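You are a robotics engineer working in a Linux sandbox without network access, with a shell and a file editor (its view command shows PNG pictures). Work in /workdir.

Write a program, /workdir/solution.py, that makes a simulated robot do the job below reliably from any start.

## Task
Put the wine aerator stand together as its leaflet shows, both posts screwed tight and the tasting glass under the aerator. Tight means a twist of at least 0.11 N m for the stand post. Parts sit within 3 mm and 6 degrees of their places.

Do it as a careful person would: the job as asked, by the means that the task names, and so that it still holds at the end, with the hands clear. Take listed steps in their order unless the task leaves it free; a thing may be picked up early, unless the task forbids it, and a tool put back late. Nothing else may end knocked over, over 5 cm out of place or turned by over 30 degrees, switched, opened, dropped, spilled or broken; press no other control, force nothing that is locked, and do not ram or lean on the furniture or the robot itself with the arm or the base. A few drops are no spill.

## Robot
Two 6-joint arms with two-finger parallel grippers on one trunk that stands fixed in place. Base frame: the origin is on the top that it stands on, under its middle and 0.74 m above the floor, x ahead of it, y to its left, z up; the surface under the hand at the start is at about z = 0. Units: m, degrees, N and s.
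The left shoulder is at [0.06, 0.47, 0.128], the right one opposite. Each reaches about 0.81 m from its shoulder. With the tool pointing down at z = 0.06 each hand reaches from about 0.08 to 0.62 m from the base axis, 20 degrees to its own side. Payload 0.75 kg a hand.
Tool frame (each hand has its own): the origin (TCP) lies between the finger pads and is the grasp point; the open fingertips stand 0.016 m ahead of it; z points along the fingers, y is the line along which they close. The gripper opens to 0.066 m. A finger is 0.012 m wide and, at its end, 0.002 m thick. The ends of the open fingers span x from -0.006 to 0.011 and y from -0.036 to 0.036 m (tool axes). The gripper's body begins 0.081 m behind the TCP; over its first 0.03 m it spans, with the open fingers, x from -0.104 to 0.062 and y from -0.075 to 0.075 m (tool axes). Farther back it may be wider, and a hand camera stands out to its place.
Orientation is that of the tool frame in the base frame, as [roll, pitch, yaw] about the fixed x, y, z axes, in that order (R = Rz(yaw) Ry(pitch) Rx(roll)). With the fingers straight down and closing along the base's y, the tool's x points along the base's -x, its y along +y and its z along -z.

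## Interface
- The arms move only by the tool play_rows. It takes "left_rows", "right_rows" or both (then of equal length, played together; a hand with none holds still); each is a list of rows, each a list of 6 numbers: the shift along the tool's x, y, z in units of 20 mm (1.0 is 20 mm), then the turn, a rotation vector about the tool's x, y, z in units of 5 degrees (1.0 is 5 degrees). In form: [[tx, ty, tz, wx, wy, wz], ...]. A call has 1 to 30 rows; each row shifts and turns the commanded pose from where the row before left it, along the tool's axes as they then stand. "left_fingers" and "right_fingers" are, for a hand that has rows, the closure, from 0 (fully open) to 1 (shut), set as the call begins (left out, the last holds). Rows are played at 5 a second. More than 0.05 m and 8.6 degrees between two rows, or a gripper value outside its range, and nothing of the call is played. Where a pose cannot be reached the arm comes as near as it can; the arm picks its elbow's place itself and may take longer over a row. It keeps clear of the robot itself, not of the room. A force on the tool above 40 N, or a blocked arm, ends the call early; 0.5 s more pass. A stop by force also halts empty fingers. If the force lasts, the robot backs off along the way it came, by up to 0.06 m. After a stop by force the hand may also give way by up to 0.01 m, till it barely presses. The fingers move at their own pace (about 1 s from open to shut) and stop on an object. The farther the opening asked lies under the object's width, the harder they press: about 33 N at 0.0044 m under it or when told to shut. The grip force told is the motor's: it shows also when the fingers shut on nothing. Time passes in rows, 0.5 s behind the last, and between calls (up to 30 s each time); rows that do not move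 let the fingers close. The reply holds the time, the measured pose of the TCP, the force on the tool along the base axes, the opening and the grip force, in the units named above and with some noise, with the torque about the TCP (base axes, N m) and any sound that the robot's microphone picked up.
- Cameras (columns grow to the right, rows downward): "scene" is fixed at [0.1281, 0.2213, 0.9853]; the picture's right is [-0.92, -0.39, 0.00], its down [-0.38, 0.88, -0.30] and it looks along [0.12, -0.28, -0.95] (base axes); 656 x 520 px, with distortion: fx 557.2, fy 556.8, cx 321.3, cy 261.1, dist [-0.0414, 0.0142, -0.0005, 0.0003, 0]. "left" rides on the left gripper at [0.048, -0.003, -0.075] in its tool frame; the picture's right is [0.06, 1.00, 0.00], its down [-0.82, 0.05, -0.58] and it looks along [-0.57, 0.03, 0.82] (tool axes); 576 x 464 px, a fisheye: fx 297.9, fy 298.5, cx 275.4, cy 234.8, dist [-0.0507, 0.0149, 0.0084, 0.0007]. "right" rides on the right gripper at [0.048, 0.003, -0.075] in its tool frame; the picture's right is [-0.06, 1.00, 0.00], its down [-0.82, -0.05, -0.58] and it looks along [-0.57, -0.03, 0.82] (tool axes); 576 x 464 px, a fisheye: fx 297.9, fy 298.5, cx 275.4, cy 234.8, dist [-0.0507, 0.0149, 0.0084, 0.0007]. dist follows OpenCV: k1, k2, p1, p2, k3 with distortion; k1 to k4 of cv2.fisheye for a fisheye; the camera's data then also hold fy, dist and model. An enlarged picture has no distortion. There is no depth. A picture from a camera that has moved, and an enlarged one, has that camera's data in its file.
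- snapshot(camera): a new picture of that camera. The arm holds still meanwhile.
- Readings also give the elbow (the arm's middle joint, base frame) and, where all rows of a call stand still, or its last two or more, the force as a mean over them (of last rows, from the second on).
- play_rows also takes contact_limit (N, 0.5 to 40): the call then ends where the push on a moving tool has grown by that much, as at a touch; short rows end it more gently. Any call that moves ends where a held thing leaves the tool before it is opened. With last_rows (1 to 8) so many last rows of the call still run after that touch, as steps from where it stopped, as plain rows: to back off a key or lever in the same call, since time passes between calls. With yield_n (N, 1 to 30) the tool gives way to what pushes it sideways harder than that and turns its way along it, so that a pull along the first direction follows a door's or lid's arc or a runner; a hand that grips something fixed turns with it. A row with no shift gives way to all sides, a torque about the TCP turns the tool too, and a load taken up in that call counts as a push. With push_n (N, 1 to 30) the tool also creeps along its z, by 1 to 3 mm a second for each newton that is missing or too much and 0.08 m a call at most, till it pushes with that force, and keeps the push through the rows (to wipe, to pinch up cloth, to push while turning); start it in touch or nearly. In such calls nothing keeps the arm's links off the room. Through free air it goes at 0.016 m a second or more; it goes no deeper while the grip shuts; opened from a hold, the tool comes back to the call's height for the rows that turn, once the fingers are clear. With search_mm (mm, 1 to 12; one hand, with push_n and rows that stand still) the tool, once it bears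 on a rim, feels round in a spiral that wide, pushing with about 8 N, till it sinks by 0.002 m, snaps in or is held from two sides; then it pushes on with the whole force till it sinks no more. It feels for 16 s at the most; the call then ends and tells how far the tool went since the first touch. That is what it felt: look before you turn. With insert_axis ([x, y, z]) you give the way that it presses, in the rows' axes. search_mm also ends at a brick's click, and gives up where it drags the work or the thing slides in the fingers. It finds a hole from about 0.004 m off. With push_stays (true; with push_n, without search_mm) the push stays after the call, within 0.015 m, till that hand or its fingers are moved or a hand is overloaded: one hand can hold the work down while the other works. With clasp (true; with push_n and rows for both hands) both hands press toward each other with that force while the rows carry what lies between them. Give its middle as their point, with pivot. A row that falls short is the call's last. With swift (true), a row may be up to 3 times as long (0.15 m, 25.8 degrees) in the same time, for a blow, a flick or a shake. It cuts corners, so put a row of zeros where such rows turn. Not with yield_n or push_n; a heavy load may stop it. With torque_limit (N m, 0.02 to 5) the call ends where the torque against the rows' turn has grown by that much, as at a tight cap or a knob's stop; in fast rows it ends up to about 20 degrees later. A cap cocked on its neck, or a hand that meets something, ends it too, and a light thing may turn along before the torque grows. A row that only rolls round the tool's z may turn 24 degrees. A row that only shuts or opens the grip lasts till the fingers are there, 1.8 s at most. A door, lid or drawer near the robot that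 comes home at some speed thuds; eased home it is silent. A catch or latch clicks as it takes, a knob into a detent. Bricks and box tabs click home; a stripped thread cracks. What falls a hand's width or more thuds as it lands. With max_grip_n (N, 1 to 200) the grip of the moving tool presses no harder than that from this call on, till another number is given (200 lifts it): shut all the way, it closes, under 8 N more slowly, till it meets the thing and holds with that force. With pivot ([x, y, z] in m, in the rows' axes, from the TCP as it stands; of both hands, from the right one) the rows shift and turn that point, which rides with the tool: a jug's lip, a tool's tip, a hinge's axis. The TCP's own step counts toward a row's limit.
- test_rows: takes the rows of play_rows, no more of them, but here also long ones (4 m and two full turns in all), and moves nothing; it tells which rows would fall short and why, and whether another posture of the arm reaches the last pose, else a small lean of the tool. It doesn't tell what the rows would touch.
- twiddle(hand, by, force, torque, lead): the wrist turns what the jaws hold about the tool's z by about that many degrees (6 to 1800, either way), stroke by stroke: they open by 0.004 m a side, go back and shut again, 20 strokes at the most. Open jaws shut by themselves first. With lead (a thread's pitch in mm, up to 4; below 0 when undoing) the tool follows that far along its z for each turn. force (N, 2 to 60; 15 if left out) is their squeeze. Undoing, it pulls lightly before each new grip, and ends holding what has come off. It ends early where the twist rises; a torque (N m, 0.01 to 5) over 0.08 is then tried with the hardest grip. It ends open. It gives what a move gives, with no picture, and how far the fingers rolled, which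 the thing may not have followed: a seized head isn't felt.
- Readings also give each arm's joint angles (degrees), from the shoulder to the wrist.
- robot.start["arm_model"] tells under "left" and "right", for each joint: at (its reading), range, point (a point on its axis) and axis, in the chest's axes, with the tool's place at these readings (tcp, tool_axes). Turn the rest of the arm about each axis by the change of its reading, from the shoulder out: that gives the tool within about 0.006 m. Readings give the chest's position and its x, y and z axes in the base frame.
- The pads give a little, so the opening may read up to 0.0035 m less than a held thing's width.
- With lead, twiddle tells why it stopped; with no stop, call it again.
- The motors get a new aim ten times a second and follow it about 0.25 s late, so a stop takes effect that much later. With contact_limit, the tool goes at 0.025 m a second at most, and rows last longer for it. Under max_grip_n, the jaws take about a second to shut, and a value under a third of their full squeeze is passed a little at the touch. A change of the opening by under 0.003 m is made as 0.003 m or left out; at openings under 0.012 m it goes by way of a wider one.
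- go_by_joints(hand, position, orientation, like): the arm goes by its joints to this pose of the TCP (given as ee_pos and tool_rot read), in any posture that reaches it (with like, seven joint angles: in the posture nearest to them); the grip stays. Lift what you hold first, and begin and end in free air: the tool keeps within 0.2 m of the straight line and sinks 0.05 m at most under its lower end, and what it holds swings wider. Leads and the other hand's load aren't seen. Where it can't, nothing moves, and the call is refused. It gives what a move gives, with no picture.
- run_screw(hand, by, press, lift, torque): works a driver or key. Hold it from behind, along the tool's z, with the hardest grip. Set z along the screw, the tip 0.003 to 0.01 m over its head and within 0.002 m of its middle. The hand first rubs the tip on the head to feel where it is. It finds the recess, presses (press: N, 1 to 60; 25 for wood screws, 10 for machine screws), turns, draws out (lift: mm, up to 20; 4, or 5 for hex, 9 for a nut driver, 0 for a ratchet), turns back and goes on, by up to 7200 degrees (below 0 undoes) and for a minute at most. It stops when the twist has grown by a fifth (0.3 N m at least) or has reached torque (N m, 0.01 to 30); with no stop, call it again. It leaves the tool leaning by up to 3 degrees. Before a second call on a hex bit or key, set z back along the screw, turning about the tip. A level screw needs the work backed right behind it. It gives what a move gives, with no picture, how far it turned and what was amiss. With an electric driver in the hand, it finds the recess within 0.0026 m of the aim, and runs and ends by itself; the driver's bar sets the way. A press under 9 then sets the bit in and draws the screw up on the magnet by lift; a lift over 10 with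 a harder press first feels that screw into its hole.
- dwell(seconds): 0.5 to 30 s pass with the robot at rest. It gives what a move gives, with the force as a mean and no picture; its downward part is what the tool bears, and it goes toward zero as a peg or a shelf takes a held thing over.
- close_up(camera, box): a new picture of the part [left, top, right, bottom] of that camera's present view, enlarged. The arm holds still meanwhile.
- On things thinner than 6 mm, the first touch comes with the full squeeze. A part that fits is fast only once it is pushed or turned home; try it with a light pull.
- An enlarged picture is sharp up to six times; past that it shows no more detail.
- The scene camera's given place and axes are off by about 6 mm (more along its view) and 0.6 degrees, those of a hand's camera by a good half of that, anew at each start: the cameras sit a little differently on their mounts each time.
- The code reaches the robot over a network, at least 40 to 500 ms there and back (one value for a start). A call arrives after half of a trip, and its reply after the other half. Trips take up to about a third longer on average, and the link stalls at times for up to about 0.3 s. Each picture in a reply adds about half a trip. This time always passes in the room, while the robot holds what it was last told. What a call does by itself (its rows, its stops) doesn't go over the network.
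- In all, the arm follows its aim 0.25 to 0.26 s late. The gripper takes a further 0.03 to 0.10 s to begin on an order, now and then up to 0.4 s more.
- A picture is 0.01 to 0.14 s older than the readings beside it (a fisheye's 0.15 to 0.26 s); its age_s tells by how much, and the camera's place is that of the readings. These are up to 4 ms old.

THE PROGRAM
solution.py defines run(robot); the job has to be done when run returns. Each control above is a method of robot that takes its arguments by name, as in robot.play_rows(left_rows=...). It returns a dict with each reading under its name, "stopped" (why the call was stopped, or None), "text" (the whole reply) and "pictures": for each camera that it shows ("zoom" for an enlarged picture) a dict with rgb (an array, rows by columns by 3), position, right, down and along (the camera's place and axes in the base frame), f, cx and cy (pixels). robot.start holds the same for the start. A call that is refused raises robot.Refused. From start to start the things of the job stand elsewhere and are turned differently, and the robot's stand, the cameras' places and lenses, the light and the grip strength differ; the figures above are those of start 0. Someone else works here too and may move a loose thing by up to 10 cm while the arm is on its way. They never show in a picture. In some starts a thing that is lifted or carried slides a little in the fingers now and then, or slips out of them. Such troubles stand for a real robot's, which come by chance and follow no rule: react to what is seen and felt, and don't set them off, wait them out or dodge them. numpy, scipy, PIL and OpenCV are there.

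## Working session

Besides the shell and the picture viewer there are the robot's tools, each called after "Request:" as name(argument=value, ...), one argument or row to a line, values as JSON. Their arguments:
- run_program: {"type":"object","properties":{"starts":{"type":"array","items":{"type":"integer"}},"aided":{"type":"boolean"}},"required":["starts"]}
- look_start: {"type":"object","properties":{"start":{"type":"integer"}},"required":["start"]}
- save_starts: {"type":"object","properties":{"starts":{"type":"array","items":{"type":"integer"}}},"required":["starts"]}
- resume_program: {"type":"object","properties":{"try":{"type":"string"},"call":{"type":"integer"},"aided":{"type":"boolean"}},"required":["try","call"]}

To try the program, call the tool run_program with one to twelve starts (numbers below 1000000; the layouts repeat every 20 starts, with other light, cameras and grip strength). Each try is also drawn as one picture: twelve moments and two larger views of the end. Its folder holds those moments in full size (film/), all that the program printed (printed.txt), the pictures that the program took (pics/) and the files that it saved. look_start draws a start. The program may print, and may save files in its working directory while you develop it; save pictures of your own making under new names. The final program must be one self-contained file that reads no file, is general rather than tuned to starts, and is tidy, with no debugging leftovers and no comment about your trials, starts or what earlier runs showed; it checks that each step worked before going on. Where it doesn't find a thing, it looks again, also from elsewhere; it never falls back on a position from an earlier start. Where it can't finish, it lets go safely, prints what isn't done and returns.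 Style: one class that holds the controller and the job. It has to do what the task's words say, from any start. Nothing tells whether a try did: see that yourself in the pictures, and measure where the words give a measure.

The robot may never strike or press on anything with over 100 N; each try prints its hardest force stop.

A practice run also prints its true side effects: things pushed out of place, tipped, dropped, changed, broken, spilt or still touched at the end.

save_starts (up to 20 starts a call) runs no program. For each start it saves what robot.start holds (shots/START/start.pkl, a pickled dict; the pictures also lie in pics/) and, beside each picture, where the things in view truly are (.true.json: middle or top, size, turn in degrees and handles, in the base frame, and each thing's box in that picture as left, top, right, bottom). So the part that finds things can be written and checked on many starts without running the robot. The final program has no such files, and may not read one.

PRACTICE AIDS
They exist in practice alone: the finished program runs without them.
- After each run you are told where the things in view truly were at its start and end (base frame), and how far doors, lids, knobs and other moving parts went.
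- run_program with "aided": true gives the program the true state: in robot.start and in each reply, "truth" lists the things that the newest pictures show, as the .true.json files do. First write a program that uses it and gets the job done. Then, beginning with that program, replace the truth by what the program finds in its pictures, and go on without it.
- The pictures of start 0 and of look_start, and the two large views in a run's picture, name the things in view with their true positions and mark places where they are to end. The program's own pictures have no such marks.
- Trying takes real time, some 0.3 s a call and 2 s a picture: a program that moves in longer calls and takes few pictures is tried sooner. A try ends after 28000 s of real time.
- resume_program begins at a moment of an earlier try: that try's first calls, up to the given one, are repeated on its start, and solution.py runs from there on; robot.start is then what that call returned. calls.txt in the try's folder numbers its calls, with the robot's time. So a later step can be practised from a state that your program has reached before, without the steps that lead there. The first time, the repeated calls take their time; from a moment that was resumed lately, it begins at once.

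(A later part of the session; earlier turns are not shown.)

View /workdir/v/a.png

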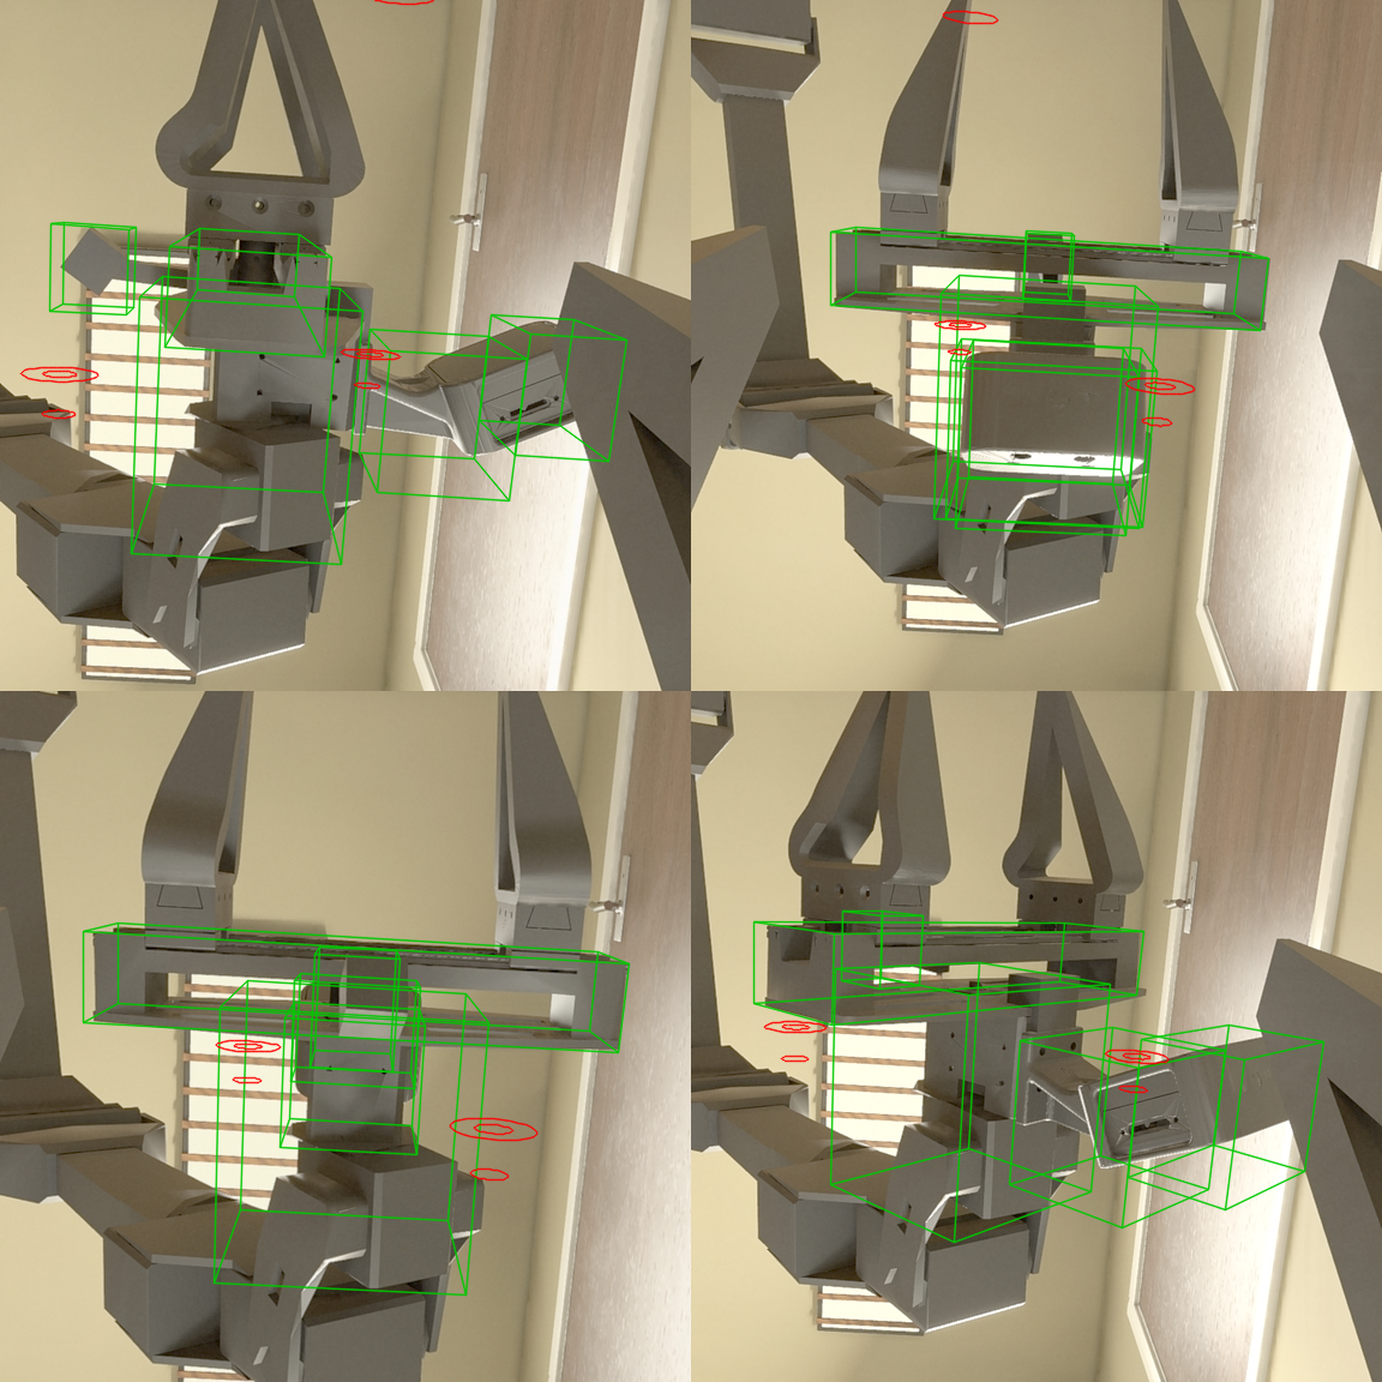

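```bash
cd /workdir; ls; wc -l src/*.py; cat src/00_head.py src/10_geometry.py src/20_shapes.py
```

```text
cache
dev
m.py
mont.py
pics
runs
shots
solution.py
src
start0
tab.py
v
   72 src/00_head.py
  112 src/10_geometry.py
  159 src/20_shapes.py
   99 src/30_edges.py
  250 src/40_arms.py
  157 src/50_finding.py
  114 src/55_grasps.py
  583 src/60_controller.py
 1546 total
"""Puts the wine aerator stand together: posts, drip dish, glass, bridge, aerator, strainer."""

from types import SimpleNamespace

import cv2
import numpy as np
from numpy.lib.stride_tricks import sliding_window_view
from scipy.spatial.transform import Rotation

UPPER_ARM, FOREARM, HAND = np.array([0.0595, 0, 0.3]), 0.3, 0.1997
JOINT_RANGE = np.radians([[-150, -95, 33, -100, 15, -165], [150, 66, 165, 100, 120, 165]])
FRICTION = np.radians([0.15, 0.25, 0.25, 0.05, 0.1, 0.15])
LOADED_FRICTION = np.radians([0, 0.55, 0.2, 0, 0, 0])
DEAD_BAND = np.radians([0.04, 0.1, 0.06, 0.04, 0.04, 0.1])
ERROR_SIZES = np.array([
    [0.004, 0.004, 0.002, 0.004, 0.004, 0.001],
    [0.015, 0.01, 0.01, 0.04, 0.04, 0.04],
    [1e-5, 0.012, 0.012, 0.01, 0.01, 1e-5],
    [0.003, 0.003, 0.003, 0.005, 0.005, 0.005],
    [0.0007, 0.0007, 0.0007, 0.003, 0.003, 0.003]])

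FINGER_EDGES = np.array([[(13.9, 14.9, -12), (8.6, 2.1, 16)], [(8.6, 0, 16), (-1.3, 0, 16)],
                         [(-1.3, 0, 16), (-20.1, 5.3, -35)]])
FINGER_SECTIONS = np.array([(-74, -31, 25, 8, 27), (-58, -31, 25, 7, 27), (-38, -21, 21, 5, 27), (16, -2, 9, 0, 2)])
GRIPPER_BOXES = np.array([[(-20, -75, -99), (20, 75, -74)], [(-34, -36, -170), (31, 36, -91)],
                          [(38, -10, -100), (62, 10, -73)], [(-118, -24, -135), (-88, 24, -96)],
                          [(-88, -24, -150), (-45, 24, -104)]])
LINK_RADIUS = 0.035
TRAVEL_ROOM = 0.018
FAR = 0.08
OPEN = 0.066
POST_Y = 0.0625

SURVEY = [((0.30, 0.15, 0.24), -10, 0), ((0.22, 0.04, 0.22), -100, 15), ((0.17, 0.16, 0.24), -85, 0),
          ((0.36, 0.22, 0.24), -165, 0), ((0.18, 0.35, 0.25), -70, 0), ((0.24, 0.31, 0.26), 5, 5)]
PARKED = (0.27, 0.44, 0.29)

CELL = 0.005
WORK_AREA = np.moveaxis(np.mgrid[0.02:0.54:CELL, -0.52:0.52:CELL, 0:1][..., 0], 0, -1)
IMAGE_CIRCLE = 1.0
EDGE_NOISE = 1.5

ANY = (0, 0, 0)
LIGHTER = (1 / 3, 1 / 3, 1 / 3)
DARKER = (-1 / 3, -1 / 3, -1 / 3)
OFF_MAT = (2, -2, 0)
OFF_RED = (-0.7, 0.7, 0)
ONTO_MAT = (-1.5, 1.5, 0)
OFF_GLASS = (0, 0, -1)

# For each kind: the fit that leaves no doubt, and how it may rest (tilt in degrees, height over the ground).
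RESTS = {
    "aerator": (0.38, [(0, 0), (68, 0), (180, 0), (90, 0)]),
    "bridge": (0.53, [(0, 0.01), (0, 0), (12, 0)]),
    "base": (0.4, [(0, 0)]),
    "block": (0.45, [(0, 0)]),
    "post": (0.46, [(0, 0), (90, 0)]),
    "strainer": (0.46, [(0, 0), (45, 0), (180, 0)]),
    "dish": (0.46, [(0, 0), (22, 0), (180, 0)]),
    "glass": (0.33, [(0, 0), (78, 0), (180, 0)]),
}
# For each part: its width between the fingers, the height of their pads on it, and how deep it goes into its seat.
HOLDS = {"post": (0.0224, 0.097, 0.013), "dish": (0.058, 0.0135, 0.004), "glass": (0.055, 0.038, 0.002),
         "bridge": (0.052, 0.007, 0.012), "aerator": (0.054, 0.069, 0.03), "strainer": (0.056, 0.0215, 0.014)}
# The leaflet's order: each part, what it sits on, and how high above that one's foot.
SEATS = {"first post": ("base", 0.016), "second post": ("base", 0.016), "dish": ("base", 0.012), "glass": ("base", 0.015),
         "bridge": ("base", 0.151), "aerator": ("bridge", -0.038), "strainer": ("aerator", 0.071)}
PITCH = 0.001
SCREW_HEIGHT = 0.112
TIGHT = 0.16
PAD = np.array([0.003, 0, 0.01])
NAMES = ("aerator", "bridge", "base", "block", "first post", "second post", "strainer", "dish", "glass")

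# ---------------------------------------------------------------- rigid frames

def frame(position=(0, 0, 0), rotvec=(0, 0, 0)):
    pose = np.eye(4)
    pose[:3, :3] = cv2.Rodrigues(np.array(rotvec, float))[0]
    pose[:3, 3] = position
    return pose


def inverse(pose):
    out = np.eye(4)
    out[:3, :3] = pose[:3, :3].T
    out[:3, 3] = -pose[:3, :3].T @ pose[:3, 3]
    return out


def apply(pose, points):
    return np.asarray(points, float) @ pose[:3, :3].T + pose[:3, 3]


def unit(vectors):
    return vectors / (np.linalg.norm(vectors, axis=-1, keepdims=True) + 1e-12)


def rotation_vector(matrix):
    return Rotation.from_matrix(matrix).as_rotvec()


def difference(goal, pose):
    """Shift and turn, along the outer axes, that take pose to goal."""
    return np.r_[goal[:3, 3] - pose[:3, 3], rotation_vector(goal[:3, :3] @ pose[:3, :3].T)]


def displaced(pose, step, pivot=None):
    """The pose turned by step[3:] about a pivot (its own origin if none) and shifted by step[:3]."""
    pivot = pose[:3, 3] if pivot is None else pivot
    return frame(pivot + step[:3], step[3:]) @ frame(-pivot) @ pose


def raised(pose, height):
    return frame((0, 0, height)) @ pose


def spun(angle):
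    return frame(rotvec=(0, 0, angle))


def between(start, goal, count):
    step = difference(goal, start)
    return [displaced(start, step * (k + 1) / count) for k in range(count)]


def tool_pose(position, heading=0.0, lean=0.0):
    """Fingers down, then pointing out towards the heading by the lean (both in degrees)."""
    turn = spun(np.radians(heading)) @ frame(rotvec=(0, np.pi - np.radians(lean), 0))
    return frame(position) @ turn


def tilt_of(pose):
    return np.degrees(np.arccos(np.clip(pose[2, 2], -1, 1)))


def spread(across, up, tilt, turn):
    """Uncertainty of a pose (metres and degrees), one column for each way in which it may be off."""
    return np.diag([across, across, up, *np.radians([tilt, tilt, turn])])


# ---------------------------------------------------------------- cameras

def make_view(picture):
    pose = frame(picture["position"])
    axes = np.column_stack([picture[key] for key in ("right", "down", "along")])
    pose[:3, :3] = Rotation.from_matrix(axes).as_matrix()
    rgb = np.asarray(picture["rgb"], np.float32)
    view = SimpleNamespace(
        rgb=rgb, pose=pose, fisheye=picture.get("model") == "fisheye",
        focal=np.array([picture["f"], picture.get("fy", picture["f"])]),
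        centre=np.array([picture["cx"], picture["cy"]]),
        dist=np.array(picture.get("dist", np.zeros(5)), float),
        usable=np.zeros(rgb.shape[:2], np.float32))
    view.usable[3:-3, 3:-3] = 1
    if view.fisheye:
        rows, columns = np.indices(view.usable.shape)
        view.usable *= np.hypot(columns - view.centre[0], rows - view.centre[1]) < IMAGE_CIRCLE * view.focal[0]
    return view


def project(view, points):
    local = (points - view.pose[:3, 3]) @ view.pose[:3, :3]
    k = view.dist
    if view.fisheye:
        radius = np.hypot(local[..., 0], local[..., 1]) + 1e-12
        angle = np.arctan2(radius, local[..., 2])
        a2 = np.minimum(angle ** 2, 2.0)
        gain = angle * (1 + a2 * (k[0] + a2 * (k[1] + a2 * (k[2] + a2 * k[3])))) / radius
        return local[..., :2] * gain[..., None] * view.focal + view.centre
    x, y = np.moveaxis(local[..., :2] / np.maximum(local[..., 2:], 1e-3), -1, 0)
    r2 = np.minimum(x * x + y * y, 1.5)
    gain = 1 + r2 * (k[0] + r2 * (k[1] + r2 * k[4]))
    bent = [x * gain + 2 * k[2] * x * y + k[3] * (r2 + 2 * x * x),
            y * gain + 2 * k[3] * x * y + k[2] * (r2 + 2 * y * y)]
    return np.stack(bent, -1) * view.focal + view.centre


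def sample(image, pixels):
    """Values of an image at sub-pixel places; zero outside it."""
    flat = pixels.reshape(-1, 2).astype(np.float32)
    width = 64 + len(flat) // 10000
    grid = np.pad(flat, ((0, width - len(flat) % width), (0, 0))).reshape(-1, width, 2)
    values = cv2.remap(image, np.clip(grid, -1e4, 1e4), None, cv2.INTER_LINEAR)
    return values.reshape(-1, *image.shape[2:])[:len(flat)].reshape(pixels.shape[:-1] + image.shape[2:])

# ---------------------------------------------------------------- shapes (origin in the middle of the foot)

def outline_rows(points, along, outward, tone=ANY):
    """Outline points, each with its tangent, its outward direction and the colour change across it."""
    return np.stack(np.broadcast_arrays(points, along, outward, np.array(tone)), 1).astype(float)


def ring(radius, z, tone=ANY, y=0.0):
    count = int(np.clip(radius / 0.0004, 16, 64))
    angle = np.arange(count) * 2 * np.pi / count
    radial = np.column_stack([np.cos(angle), np.sin(angle), np.zeros(count)])
    return outline_rows(radial * radius + [0, y, z], radial[:, [1, 0, 2]] * [-1, 1, 0], radial, tone)


def segment(start, end, outward, tone=ANY, step=0.003):
    start, end = np.array(start, float), np.array(end, float)
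    count = max(2, int(np.linalg.norm(end - start) / step))
    points = start + np.outer((np.arange(count) + 0.5) / count, end - start)
    return outline_rows(points, unit(end - start), np.array(outward), tone)


def lathe(outside, inside, rings, tones=ANY, band=None):
    """A turned part from its (radius, height) profile in mm: up the outside, then down the inside."""
    polygon = np.array([(0, 0), *outside, *inside, (0, (inside or outside)[-1][1])])
    section = np.zeros(np.int32(polygon.max(0)[::-1] * 4 + 16), np.uint8)
    cv2.fillPoly(section, [np.round(polygon * 4 + 8).astype(np.int32)], 1)
    section[:, :9] = section[:, 9:10]
    space = np.ones((int(outside[-1][1] + 2000 * FAR), int(max(outside)[0] + 1000 * FAR)), np.uint8)
    cv2.fillPoly(space, [np.round(np.add([(0, 0), *outside, (0, outside[-1][1])], (0, 1000 * FAR))).astype(np.int32)], 0)
    nearness = np.maximum(FAR - cv2.distanceTransform(space, cv2.DIST_L2, cv2.DIST_MASK_PRECISE) / 1000, 0)
    profile = np.array(outside) / 1000
    radius, height = profile.max(0)
    circles = [ring(r / 1000, z / 1000, *tone) for r, z, *tone in rings]
    return SimpleNamespace(
        round=True, profile=profile, radius=radius, height=height, band=band, nearness=nearness,
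        reach=np.hypot(radius, height / 2), tones=np.broadcast_to(tones, (len(profile) - 1, 3)),
        section=cv2.erode(section, np.ones((5, 5), np.uint8)), rings=np.vstack([np.zeros((0, 4, 3)), *circles]))


def slab(width, length, height, holes=(), tones=(ANY, ANY, ANY), step=0.003):
    """A plate in mm with holes (y, radius, depth). Tones: top against the ground, top against side, foot."""
    half = np.array([width, length]) / 2000
    return SimpleNamespace(round=False, half=half, height=height / 1000, holes=np.reshape(holes, (-1, 3)) / 1000,
                           reach=np.hypot(np.hypot(*half), height / 2000), tones=tones, step=step)


def lathe_outline(shape, eye):
    rows = [shape.rings]
    distance, bearing = np.hypot(eye[0], eye[1]) + 1e-9, np.arctan2(eye[1], eye[0])
    for (r0, z0), (r1, z1), tone in zip(shape.profile, shape.profile[1:], shape.tones):
        cosine = (r0 + (r1 - r0) * (eye[2] - z0) / max(z1 - z0, 1e-9)) / distance
        if z1 - z0 > 0.0035 and abs(cosine) < 0.97:
            for angle in bearing + np.arccos(cosine) * np.array([-1, 1]):
                c, s = np.cos(angle), np.sin(angle)
                rows.append(segment((r0 * c, r0 * s, z0), (r1 * c, r1 * s, z1), (c, s, 0), tone, 0.002))
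    if shape.band:
        inner, outer, low, high = np.array(shape.band) / 1000
        for radius, z in (inner, high), (outer, low), (outer, high):
            edge = ring(radius, z)
            facing = np.sum(unit(eye - edge[:, 0]) * edge[:, 2], 1) * (1 if radius == outer else -1)
            rows.append(edge[(facing > 0.3) | ((eye[2] > z) == (z == high))])
    return np.vstack(rows)


def slab_outline(shape, eye):
    top = np.array([0, 0, shape.height])
    rows = [ring(radius, shape.height, ANY, y) for y, radius, _ in shape.holes]
    for outward in np.array([[1, 0, 0], [0, 1, 0], [-1, 0, 0], [0, -1, 0]]):
        middle = outward * np.r_[shape.half, 0]
        wing = np.abs(outward[[1, 0, 2]]) * np.r_[shape.half, 0]
        edge = segment(middle - wing + top, middle + wing + top, outward, shape.tones[0], shape.step)
        facing = unit(eye - edge[:, 0]) @ outward
        rows.append(edge[facing < 0])
        crease, foot = edge[facing > 0.1], edge[facing > 0.1]
        crease[:, 3], foot[:, 3] = shape.tones[1:]
        foot[:, 0] -= top
        rows += [crease, foot] if shape.height > 0.011 else [crease]
    return np.vstack(rows)


def is_solid(shape, points):
    if shape.round:
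        cells = np.stack([np.hypot(points[..., 0], points[..., 1]), points[..., 2]], -1) * 4000 + 8
        return sample(shape.section, cells) > 0
    inside = np.all(np.abs(points[..., :2]) < shape.half - 0.0005, -1)
    inside &= np.abs(points[..., 2] - shape.height / 2) < shape.height / 2 - 0.0005
    for y, radius, depth in shape.holes:
        inside &= (np.hypot(points[..., 0], points[..., 1] - y) > radius) | (points[..., 2] < shape.height - depth)
    return inside


def moved_outline(pose, outline):
    out = outline.copy()
    out[:, :3] = outline[:, :3] @ pose[:3, :3].T
    out[:, 0] += pose[:3, 3]
    return out


def is_hidden(points, eye, bodies):
    """Which of the points the bodies, given as (shape, pose), hide from the eye."""
    hidden = np.zeros(len(points), bool)
    for shape, pose in bodies:
        if shape.round and shape.band:
            continue
        local, start = apply(inverse(pose), points), apply(inverse(pose), eye)
        rays, middle = unit(start - local), np.array([0, 0, shape.height / 2])
        nearest = np.sum((middle - local) * rays, 1)
        miss = np.linalg.norm(local + rays * nearest[:, None] - middle, axis=1)
        near = (miss < shape.reach) & (nearest > -shape.reach)
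        if near.any():
            first = np.maximum(nearest[near] - shape.reach, 0.001)
            last = np.minimum(nearest[near] + shape.reach, np.linalg.norm(start - local[near], axis=1))
            probes = local[near, None] + rays[near, None] * np.linspace(first, last, 48).T[..., None]
            hidden[near] |= is_solid(shape, probes).any(1)
    return hidden


def outliner(members, others=()):
    """For fit(): the visible outline of a rigid group of (shape, place in the group) among other bodies."""
    def outline_of(view, pose):
        eye = apply(inverse(pose), view.pose[:3, 3])
        rows = np.vstack([
            moved_outline(place, (lathe_outline if shape.round else slab_outline)(shape, apply(inverse(place), eye)))
            for shape, place in members])
        bodies = [*members, *((shape, inverse(pose) @ place) for shape, place in others)]
        return rows[~is_hidden(rows[:, 0], eye, bodies)]
    return outline_of


SHAPES = {
    "table": slab(1500, 2000, 100),
    "trunk": lathe([(55, 0), (55, 25), (40, 30), (40, 600)], [], []),
    "arm stand": lathe([(110, 0), (110, 20), (75, 30), (75, 130)], [], []),
    "leaflet": slab(20, 900, 330),
    "unknown": slab(500, 900, 160),
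    "board": slab(330, 770, 10, tones=(OFF_MAT,) * 3, step=0.01),
    "block": slab(48, 48, 52, [(0, 17, 52)]),
    "base": slab(110, 180, 16, [(0, 30.3, 4)], (ONTO_MAT, DARKER, LIGHTER)),
    "bridge": slab(52, 160, 12, [(0, 17.2, 12), (-62.5, 6.2, 12), (62.5, 6.2, 12)]),
    "stud": lathe([(4, 0), (4, 10.5), (3, 12)], [], [], DARKER),
    "post": lathe([(11, 0), (11, 85), (11.2, 85), (11.2, 125), (11, 125), (11, 135), (4.8, 135), (4.8, 144), (3.5, 147)],
                  [], [(11, 0), (11.2, 85), (11.2, 125), (11, 135), (3.5, 147)]),
    "dish": lathe([(29, 0), (29, 16)], [(26, 16), (26, 4)], [(28.8, 0.3), (29, 16), (26, 16)]),
    "glass": lathe([(17, 0), (21, 5), (24, 13), (25.3, 19), (27, 28), (27.6, 36), (27.2, 46), (25.6, 58), (23.5, 69), (23.5, 72)],
                   [], [], OFF_GLASS, (22, 24, 69, 72)),
    "aerator": lathe([(4.8, 0), (7, 16), (16, 34), (16, 50), (24, 50), (27, 53), (27, 85)], [(23, 85), (23, 60)],
                     [(4.8, 0, OFF_RED), (27, 53.2), (27, 85), (23.1, 85, LIGHTER)], OFF_RED),
    "strainer": lathe([(19, 0), (21.5, 14), (28, 14), (28, 26)], [(24.4, 26), (16, 3)],
                      [(28, 14), (28, 26), (24.4, 26), (16, 3)]),
}
LEAFLET = frame((0.195, 0, 0), (0, np.radians(35), 0))


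def make_thing(kind, pose):
    members = [(SHAPES[kind], np.eye(4))]
    if kind == "base":
        members += [(SHAPES["stud"], frame((0, y, SHAPES["base"].height))) for y in (-POST_Y, POST_Y)]
    return SimpleNamespace(kind=kind, shape=SHAPES[kind], members=members, pose=pose)
```

```bash
cd /workdir; cat src/40_arms.py src/55_grasps.py
```

```text
# ---------------------------------------------------------------- arms (joint angles in radians)

def forward(shoulder, joints):
    """Tool poses, elbows and wrists for joint angles."""
    upper = Rotation.from_euler("ZY", joints[..., :2])
    fore = Rotation.from_euler("ZY", np.stack([joints[..., 0], joints[..., 1] + joints[..., 2]], -1))
    elbow = shoulder + upper.apply(UPPER_ARM)
    wrist = elbow + fore.apply((0, 0, FOREARM))
    pose = np.zeros(joints.shape[:-1] + (4, 4))
    pose[..., :3, :3] = (fore * Rotation.from_euler("ZYZ", joints[..., 3:])).as_matrix()
    pose[..., :3, 3] = wrist + HAND * pose[..., :3, 2]
    pose[..., 3, 3] = 1
    return pose, elbow, wrist


def backward(shoulder, pose):
    """Elbow-up joint angles for tool poses; the elbow comes out straight where they are too far."""
    x, y, z = np.moveaxis(pose[..., :3, 3] - HAND * pose[..., :3, 2] - shoulder, -1, 0)
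    span, upper, crank = np.sqrt(x * x + y * y + z * z), np.linalg.norm(UPPER_ARM), np.arctan2(*UPPER_ARM[::2])
    inner = np.arccos(np.clip((upper ** 2 + span ** 2 - FOREARM ** 2) / (2 * upper * span), -1, 1))
    bend = np.arccos(np.clip((span ** 2 - upper ** 2 - FOREARM ** 2) / (2 * upper * FOREARM), -1, 1))
    waist, pitch = np.arctan2(y, x), np.arctan2(np.hypot(x, y), z) - inner
    fore = Rotation.from_euler("ZY", np.stack([waist, pitch + bend], -1)).as_matrix()
    rest = np.swapaxes(fore, -1, -2) @ pose[..., :3, :3]
    return np.stack([waist, pitch - crank, bend + crank, np.arctan2(rest[..., 1, 2], rest[..., 0, 2]),
                     np.arccos(np.clip(rest[..., 2, 2], -1, 1)), np.arctan2(rest[..., 2, 1], -rest[..., 2, 0])], -1)


def in_range(joints):
    """Whether postures keep off the joints' ends, and keep the gripper's outrigger off the forearm."""
    folded = (np.abs(joints[..., 5]) > np.radians(120)) & (joints[..., 4] > np.radians(98))
    return np.all((joints > JOINT_RANGE[0]) & (joints < JOINT_RANGE[1]), -1) & ~folded


def leverage(joints):
    """How hard gravity pulls on each joint; about 1 with its links level."""
    _, lift, elbow, twist, pitch, _ = np.moveaxis(joints, -1, 0)
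    fore = lift + elbow
    hand = np.sin(fore) * np.cos(pitch) + np.cos(fore) * np.sin(pitch) * np.cos(twist)
    pull = np.zeros(joints.shape)
    pull[..., 1] = 0.6 * np.sin(lift + 0.2) + 0.35 * np.sin(fore) + 0.07 * hand
    pull[..., 2] = 0.85 * np.sin(fore) + 0.15 * hand
    pull[..., 3] = -np.sin(fore) * np.sin(pitch) * np.sin(twist)
    pull[..., 4] = np.sin(fore) * np.cos(pitch) * np.cos(twist) + np.cos(fore) * np.sin(pitch)
    return pull


def friction_band(joints):
    """How far each joint's command has to lead before the joint follows."""
    return FRICTION + LOADED_FRICTION * np.abs(leverage(joints))


def read_pose(reply, side):
    pose = frame(reply[f"{side}_ee_pos"])
    pose[:3, :3] = Rotation.from_euler("xyz", reply[f"{side}_tool_rot"], degrees=True).as_matrix()
    return pose


def make_arm(side, start):
    """An arm's state. Its errors: place of its stand, joint offsets, sag, camera mount and local drift."""
    model = start["arm_model"][side]
    shoulder = np.add(start["chest position"], (*model["point"][0][:2], 0))
    pose = read_pose(start, side)
    return SimpleNamespace(
        side=side, shoulder=shoulder, joints=backward(shoulder, pose), slack=np.zeros(6),
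        gap=start[f"{side}_finger_gap"], mount=inverse(pose) @ make_view(start["pictures"][side]).pose,
        errors=np.zeros(ERROR_SIZES.shape), covariance=np.diag(ERROR_SIZES.ravel() ** 2),
        seen_from=pose, held=None, grip=None, pressing=False)


def true_tool(arm, joints, errors=None):
    """Where the tool really is at these joint readings."""
    stand, offsets, sag, _, drift = arm.errors if errors is None else errors
    pose = forward(arm.shoulder, joints + offsets + sag * leverage(joints))[0]
    return displaced(np.eye(4), stand, arm.shoulder) @ pose @ frame(drift[:3], drift[3:])


def true_mount(arm, errors=None):
    return displaced(arm.mount, (arm.errors if errors is None else errors)[3])


def true_camera(arm, joints, errors=None):
    return true_tool(arm, joints, errors) @ true_mount(arm, errors)


def joints_for(arm, poses):
    """The joint readings at which the tool really is at these poses."""
    stand, offsets, sag, _, drift = arm.errors
    joints = backward(arm.shoulder, inverse(displaced(np.eye(4), stand, arm.shoulder)) @ poses
                      @ inverse(frame(drift[:3], drift[3:])))
    return np.where(joints[..., 2:3] > JOINT_RANGE[0, 2] - 0.1,
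                    joints - offsets - sag * leverage(joints - offsets), 0.0)


def sensitivity(arm, predict):
    """How the pose predict(errors) moves with each of the arm's errors."""
    pose = predict(arm.errors)
    nudges = 1e-6 * np.eye(arm.errors.size).reshape(-1, *arm.errors.shape)
    return np.column_stack([difference(predict(arm.errors + nudge), pose) for nudge in nudges]) / 1e-6


def learn(arm, predict, measured, information):
    """Iterated Kalman update of the arm's errors from a measurement of the pose predict(errors)."""
    prior = arm.errors
    for _ in range(3):
        slope = sensitivity(arm, predict)
        covariance = np.linalg.inv(np.linalg.inv(arm.covariance) + slope.T @ information @ slope)
        surprise = difference(measured, predict(arm.errors)) + slope @ (arm.errors - prior).ravel()
        arm.errors = prior + (covariance @ slope.T @ information @ surprise).reshape(prior.shape)
    arm.covariance = (covariance + covariance.T) / 2


def forget_drift(arm, joints):
    """The local drift fades as the tool leaves the place where it was measured."""
    pose = forward(arm.shoulder, joints)[0]
    moved = np.linalg.norm(difference(pose, arm.seen_from) * [1, 1, 1, 0.2, 0.2, 0.2])
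    keep = np.ones(arm.errors.shape)
    keep[4] = np.exp(-(moved + 0.01) / 0.15)
    arm.errors, arm.seen_from = arm.errors * keep, pose
    arm.covariance = arm.covariance * np.outer(keep, keep) + np.diag((ERROR_SIZES ** 2 * (1 - keep ** 2)).ravel())


def rows_along(poses):
    """Rows for play_rows that lead through the poses."""
    steps = [inverse(before) @ after for before, after in zip(poses, poses[1:])]
    return [[*map(float, step[:3, 3] / 0.02), *map(float, np.degrees(rotation_vector(step[:3, :3])) / 5)]
            for step in steps]


# ---------------------------------------------------------------- the gripper's form

def on_fingers(points, gap):
    """Points of one finger (mm, y counted from its pad) on both fingers, in the tool frame."""
    points = np.asarray(points) / 1000 + (0, gap / 2, 0)
    return points, points * (1, -1, 1)


def finger_outline(gap):
    rows = []
    for side, corners in zip((1, -1), on_fingers(FINGER_EDGES, gap)):
        outwards = (1, 0, 0), (0, -side, 0), (0, -side, 0)
        rows += [segment(*ends, outward, LIGHTER, 0.0015)[1:-1] for ends, outward in zip(corners, outwards)]
    return np.vstack(rows)


def finger_points(gap):
    sections = [np.array([np.interp(z, FINGER_SECTIONS[:, 0], column) for column in FINGER_SECTIONS.T])
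                for z in np.linspace(-74, 16, 13)]
    return on_fingers([(x, y, z) for z, back, front, inner, outer in sections
                       for x in (back, (back + front) / 2, front) for y in (inner, outer)], gap)


def mask_fingers(view, mount, gap):
    """Marks what the fingers cover in a hand camera's view as unusable."""
    local = SimpleNamespace(**{**vars(view), "pose": mount})
    for side, (upper, tip, inner) in zip((1, -1), on_fingers(FINGER_EDGES, gap)):
        corners = [(0.035, side * 0.3, -0.04), upper[0] + (0.008, side * 0.02, 0), upper[0], upper[1], *tip, inner[1],
                   inner[1] + 0.8 * (inner[1] - inner[0]), (-0.3, side * gap, -0.2), (-0.1, side * 0.3, -0.15)]
        border = np.vstack([np.linspace(a, b, 12) for a, b in zip(corners, corners[1:] + corners[:1])])
        polygon = [np.round(project(local, border)).astype(np.int32)]
        cv2.fillPoly(view.usable, polygon, 0)
        cv2.polylines(view.usable, polygon, True, 0, 5)


def box_points(low, high, step=14):
    axes = [np.linspace(a, b, int((b - a) / step) + 2) for a, b in zip(low, high)]
    grid = np.stack(np.meshgrid(*axes), -1).reshape(-1, 3)
    return grid[np.any((grid == low) | (grid == high), 1)] / 1000


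GRIPPER_BODY = np.vstack([box_points(low, high) for low, high in GRIPPER_BOXES])


# ---------------------------------------------------------------- room to move

def distance_to(shape, points):
    """Distance from points in a shape's frame to its hull."""
    if shape.round:
        cells = np.stack([np.hypot(points[..., 0], points[..., 1]), points[..., 2] + FAR], -1) * 1000
        return FAR - sample(shape.nearness, cells)
    over = np.abs(points - (0, 0, shape.height / 2)) - (*shape.half, shape.height / 2)
    return np.linalg.norm(np.maximum(over, 0), axis=-1) + np.minimum(over.max(-1), 0)


def room(tools, points, bodies):
    """For each tool pose, the least distance between its points and the bodies, given as (shape, pose)."""
    least = np.full(len(tools), FAR)
    middle = (points.min(0) + points.max(0)) / 2
    size = np.linalg.norm(points - middle, axis=1).max()
    for shape, pose in bodies:
        local = inverse(pose) @ tools
        centres = local[:, :3, :3] @ middle + local[:, :3, 3]
        near = np.linalg.norm(centres - (0, 0, shape.height / 2), axis=1) < size + shape.reach + FAR / 2
        if near.any():
            placed = points @ np.swapaxes(local[near, :3, :3], 1, 2) + local[near, None, :3, 3]
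            least[near] = np.minimum(least[near], distance_to(shape, placed).min(1))
    return least


def arm_room(arm, joints, bodies, gap, load=()):
    """For each posture, how far the forearm, the gripper and the points of its load stay from the bodies."""
    least = room(true_tool(arm, joints), np.vstack([GRIPPER_BODY, *finger_points(gap), *load]), bodies)
    forearm = np.linspace(*forward(arm.shoulder, joints)[1:], 9)
    for shape, pose in bodies:
        least = np.minimum(least, distance_to(shape, apply(inverse(pose), forearm)).min(0) - LINK_RADIUS)
    return least


def route(arm, goal, bodies, load):
    """Postures that lead to the goal posture with room to spare: straight, or by the shortest detour found."""
    ends = np.array([arm.joints, goal])
    tools = true_tool(arm, ends)
    tight = np.minimum(arm_room(arm, ends, bodies, arm.gap, load) - 0.002, TRAVEL_ROOM)

    def is_free(corners):
        for a, b in zip(corners, corners[1:]):
            path = np.linspace(a, b, int(np.abs(b - a).max() / 0.025) + 2)
            away = np.linalg.norm(true_tool(arm, path)[:, None, :3, 3] - tools[:, :3, 3], axis=2)
            needed = np.minimum((tight + 0.1 * away).min(1), TRAVEL_ROOM)
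            if any((arm_room(arm, path[k::4], bodies, arm.gap, load) < needed[k::4]).any()
                   for k in range(min(4, len(path)))):
                return False
        return True

    rng = np.random.default_rng(0)
    lifts = [joints_for(arm, raised(tools, height)) for height in (0.02, 0.05, 0.09, 0.14)]
    lifts += [ends - (0, angle, 0, 0, 0, 0) for angle in (0.05, 0.1, 0.17, 0.25, 0.35)]
    detours = [[], *([a] for a, _ in lifts), *([b] for _, b in lifts), *([a, b] for a, _ in lifts for _, b in lifts)]
    detours += [[ends.mean(0) + rng.normal(size=6) * (0.2, 0.25, 0.25, 0.1, 0.2, 0.3) - (0, 0.15, 0, 0, 0, 0)]
                for _ in range(60)]
    ways = [np.array([ends[0], *detour, goal]) for detour in detours if all(map(in_range, detour))]
    for way in sorted(ways, key=lambda way: step_sizes(true_tool(arm, way)).sum()):
        if is_free(way):
            return way[1:]
    raise RuntimeError(f"the {arm.side} arm has no free way")


def surface_points(shape):
    if not shape.round:
        return box_points(np.r_[-shape.half, 0] * 1000, np.r_[shape.half, shape.height] * 1000)
    heights = np.linspace(0, shape.height, int(shape.height / 0.01) + 2)
    return np.vstack([ring(np.interp(z, *shape.profile.T[::-1]), z)[::3, 0] for z in heights])


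def step_sizes(poses):
    """Lengths of the steps between poses; a turn counts like the way of a point 0.3 m off its axis."""
    cosine = (np.sum(poses[1:, :3, :3] * poses[:-1, :3, :3], (1, 2)) - 1) / 2
    return np.maximum(np.linalg.norm(np.diff(poses[:, :3, 3], axis=0), axis=1), 0.3 * np.arccos(np.clip(cosine, -1, 1)))


# ---------------------------------------------------------------- grasps

def opening_for(thing):
    return min(HOLDS[thing.kind][0] + 0.018, OPEN)


def has_hold(arm, thing):
    return abs(arm.gap + 0.0015 - HOLDS[thing.kind][0]) < 0.004


def symmetries(shape):
    return np.array([spun(angle) for angle in np.radians(np.arange(0, 360, 10 if shape.round else 180))])


def holds_of(thing):
    """The different ways to hold a thing, as tool poses in its frame, and what speaks against each."""
    ways = [(shift, lean, roll) for shift in ([0] if thing.shape.round else [0, -0.03, 0.03])
            for lean in range(0, 181, 10) for roll in (0, np.pi)]
    poses = [tool_pose((0, shift, HOLDS[thing.kind][1]), 90, lean) @ spun(roll) @ frame(-PAD) for shift, lean, roll in ways]
    return np.array(poses), np.array([8 * abs(shift) + 0.6 * np.sin(np.radians(lean)) ** 2 for shift, lean, _ in ways])


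def backed_off(thing, pose, tools):
    """The tool poses drawn back along the fingers until these are clear of the thing."""
    points = apply(pose, surface_points(thing.shape))
    depth = np.sum(tools[..., :3, 3] * tools[..., :3, 2], -1) - (tools[..., :3, 2] @ points.T).min(-1)
    out = tools.copy()
    out[..., :3, 3] -= tools[..., :3, 2] * (depth[..., None] + 0.028)
    return out


def clearing(thing, pose, bodies):
    """How high a thing has to rise from a pose to be free of all around it."""
    heights = np.arange(0.028, 0.1, 0.006)
    free = room(np.array([raised(pose, height) for height in heights]), surface_points(thing.shape), bodies) > 0.012
    return heights[free.argmax()]


def awkwardness(joints):
    """What speaks against postures: a stretched arm sticks and slips, and a twisted wrist has little way left."""
    return (np.maximum(0.85 - joints[..., 2], 0) + 0.15 * joints[..., 3] ** 2 + 0.02 * joints[..., 5] ** 2
            + np.maximum(0.6 - joints[..., 4], 0))


def grasp_costs(arm, thing, pose, tools, bodies):
    """What speaks against taking up or setting down a thing at a pose with the tool so; infinite if it cannot be done."""
    floors = [body for body in bodies if any(body[0] is SHAPES[kind] for kind in ("table", "board", "base"))]
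    others = [body for body in bodies if not any(body is floor for floor in floors)]
    back, high = backed_off(thing, pose, tools), raised(tools, clearing(thing, pose, bodies))
    stops = np.array([tools, (tools + back) / 2, back, (tools + high) / 2, high])
    joints = joints_for(arm, stops.reshape(-1, 4, 4)).reshape(len(stops), -1, 6)
    costs = np.where(in_range(joints).all(0) & (tools[:, 2, 2] < 0.1), awkwardness(joints).max(0), np.inf)
    gap = opening_for(thing)
    for points, near, least, wanted in ((np.vstack(finger_points(gap)), floors, 0.001, 0.003),
                                        (GRIPPER_BODY, [*floors, (thing.shape, pose)], 0.005, 0.015)):
        left = np.isfinite(costs)
        space = room(tools[left], points, near)
        costs[left] += np.where(space < least, np.inf, np.maximum(1 - space / wanted, 0))
    space = np.full(len(tools), FAR)
    for postures in joints:
        left = np.isfinite(costs) & (space > 0.003)
        if left.any():
            space[left] = np.minimum(space[left], arm_room(arm, postures[left], others, gap))
    return costs + np.where(space > 0.003, 2 * np.maximum(1 - space / 0.016, 0) ** 2, np.inf) + 2 * tools[:, 2, 1] ** 2


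def grasp_table(arms, thing, pose, bodies):
    """For each arm and hold, the cost of the best grasp of a thing at a pose, and the tool's pose for it."""
    holds, faults = holds_of(thing)
    tools = pose @ symmetries(thing.shape)[None] @ holds[:, None]
    costs = np.array([grasp_costs(arm, thing, pose, tools.reshape(-1, 4, 4), bodies).reshape(tools.shape[:2])
                      for arm in arms])
    return SimpleNamespace(pose=pose, costs=costs.min(2) + faults / 2, tools=tools[np.arange(len(holds)), costs.argmin(2)])


def first_leg(tables):
    """The first move on the cheapest way from the first table's pose to the last one's: (table, arm, hold), cost."""
    costs = np.array([table.costs.ravel() for table in tables])
    both = costs[:, None] + costs[None]
    legs = both.min(2) + 1.5
    np.fill_diagonal(legs, np.inf)
    remaining = np.r_[np.full(len(tables) - 1, np.inf), 0]
    for _ in range(3):
        remaining = np.minimum(remaining, (legs + remaining).min(1))
    stop = np.argmin(legs[0] + remaining)
    return (tables[stop], *np.unravel_index(both[0, stop].argmin(), tables[0].costs.shape)), (legs[0] + remaining)[stop]


def spare_poses(thing, board, bodies):
    """Poses on free patches of the board in which a thing can be set down, to be taken up again another way."""
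    spots = apply(board, np.mgrid[-0.13:0.1:0.01, -0.34:0.34:0.01, 0:1].reshape(3, -1).T + (0, 0, SHAPES["board"].height))
    standing = [(shape, pose) for shape, pose in bodies if shape is not SHAPES["board"] and shape is not SHAPES["table"]]
    space = np.min([distance_to(shape, apply(inverse(pose), spots + (0, 0, z)))
                    for shape, pose in standing for z in (0.01, 0.07)], 0)
    merit = np.where(space > thing.shape.reach + 0.008, space - 0.1 * np.abs(spots[:, 1]), -np.inf)
    turns = [] if thing.kind == "aerator" else [np.eye(4)] if thing.shape.round else [np.eye(4), spun(np.pi / 2)]
    if thing.kind in ("glass", "aerator", "post") and (tilt_of(thing.pose) > 30 or not turns):
        lying = frame(rotvec=(0, np.radians(RESTS[thing.kind][1][1][0]), 0))
        turns += [spun(heading) @ lying for heading in np.arange(6) * np.pi / 3]
    poses = []
    while np.isfinite(merit).any() and len(poses) < 5 * len(turns):
        spot = spots[merit.argmax()]
        merit[np.linalg.norm(spots - spot, axis=1) < 0.1] = -np.inf
        poses += [grounded(thing.shape, frame(spot) @ turn @ frame((0, 0, -thing.shape.height / 2)), board) for turn in turns]
    return poses


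def rolled(arm, pose, roll):
    """The posture for a tool pose, turned about the fingers until the last joint stands at this angle."""
    for _ in range(3):
        pose = pose @ spun(roll - joints_for(arm, pose)[5])
    return joints_for(arm, pose)
```

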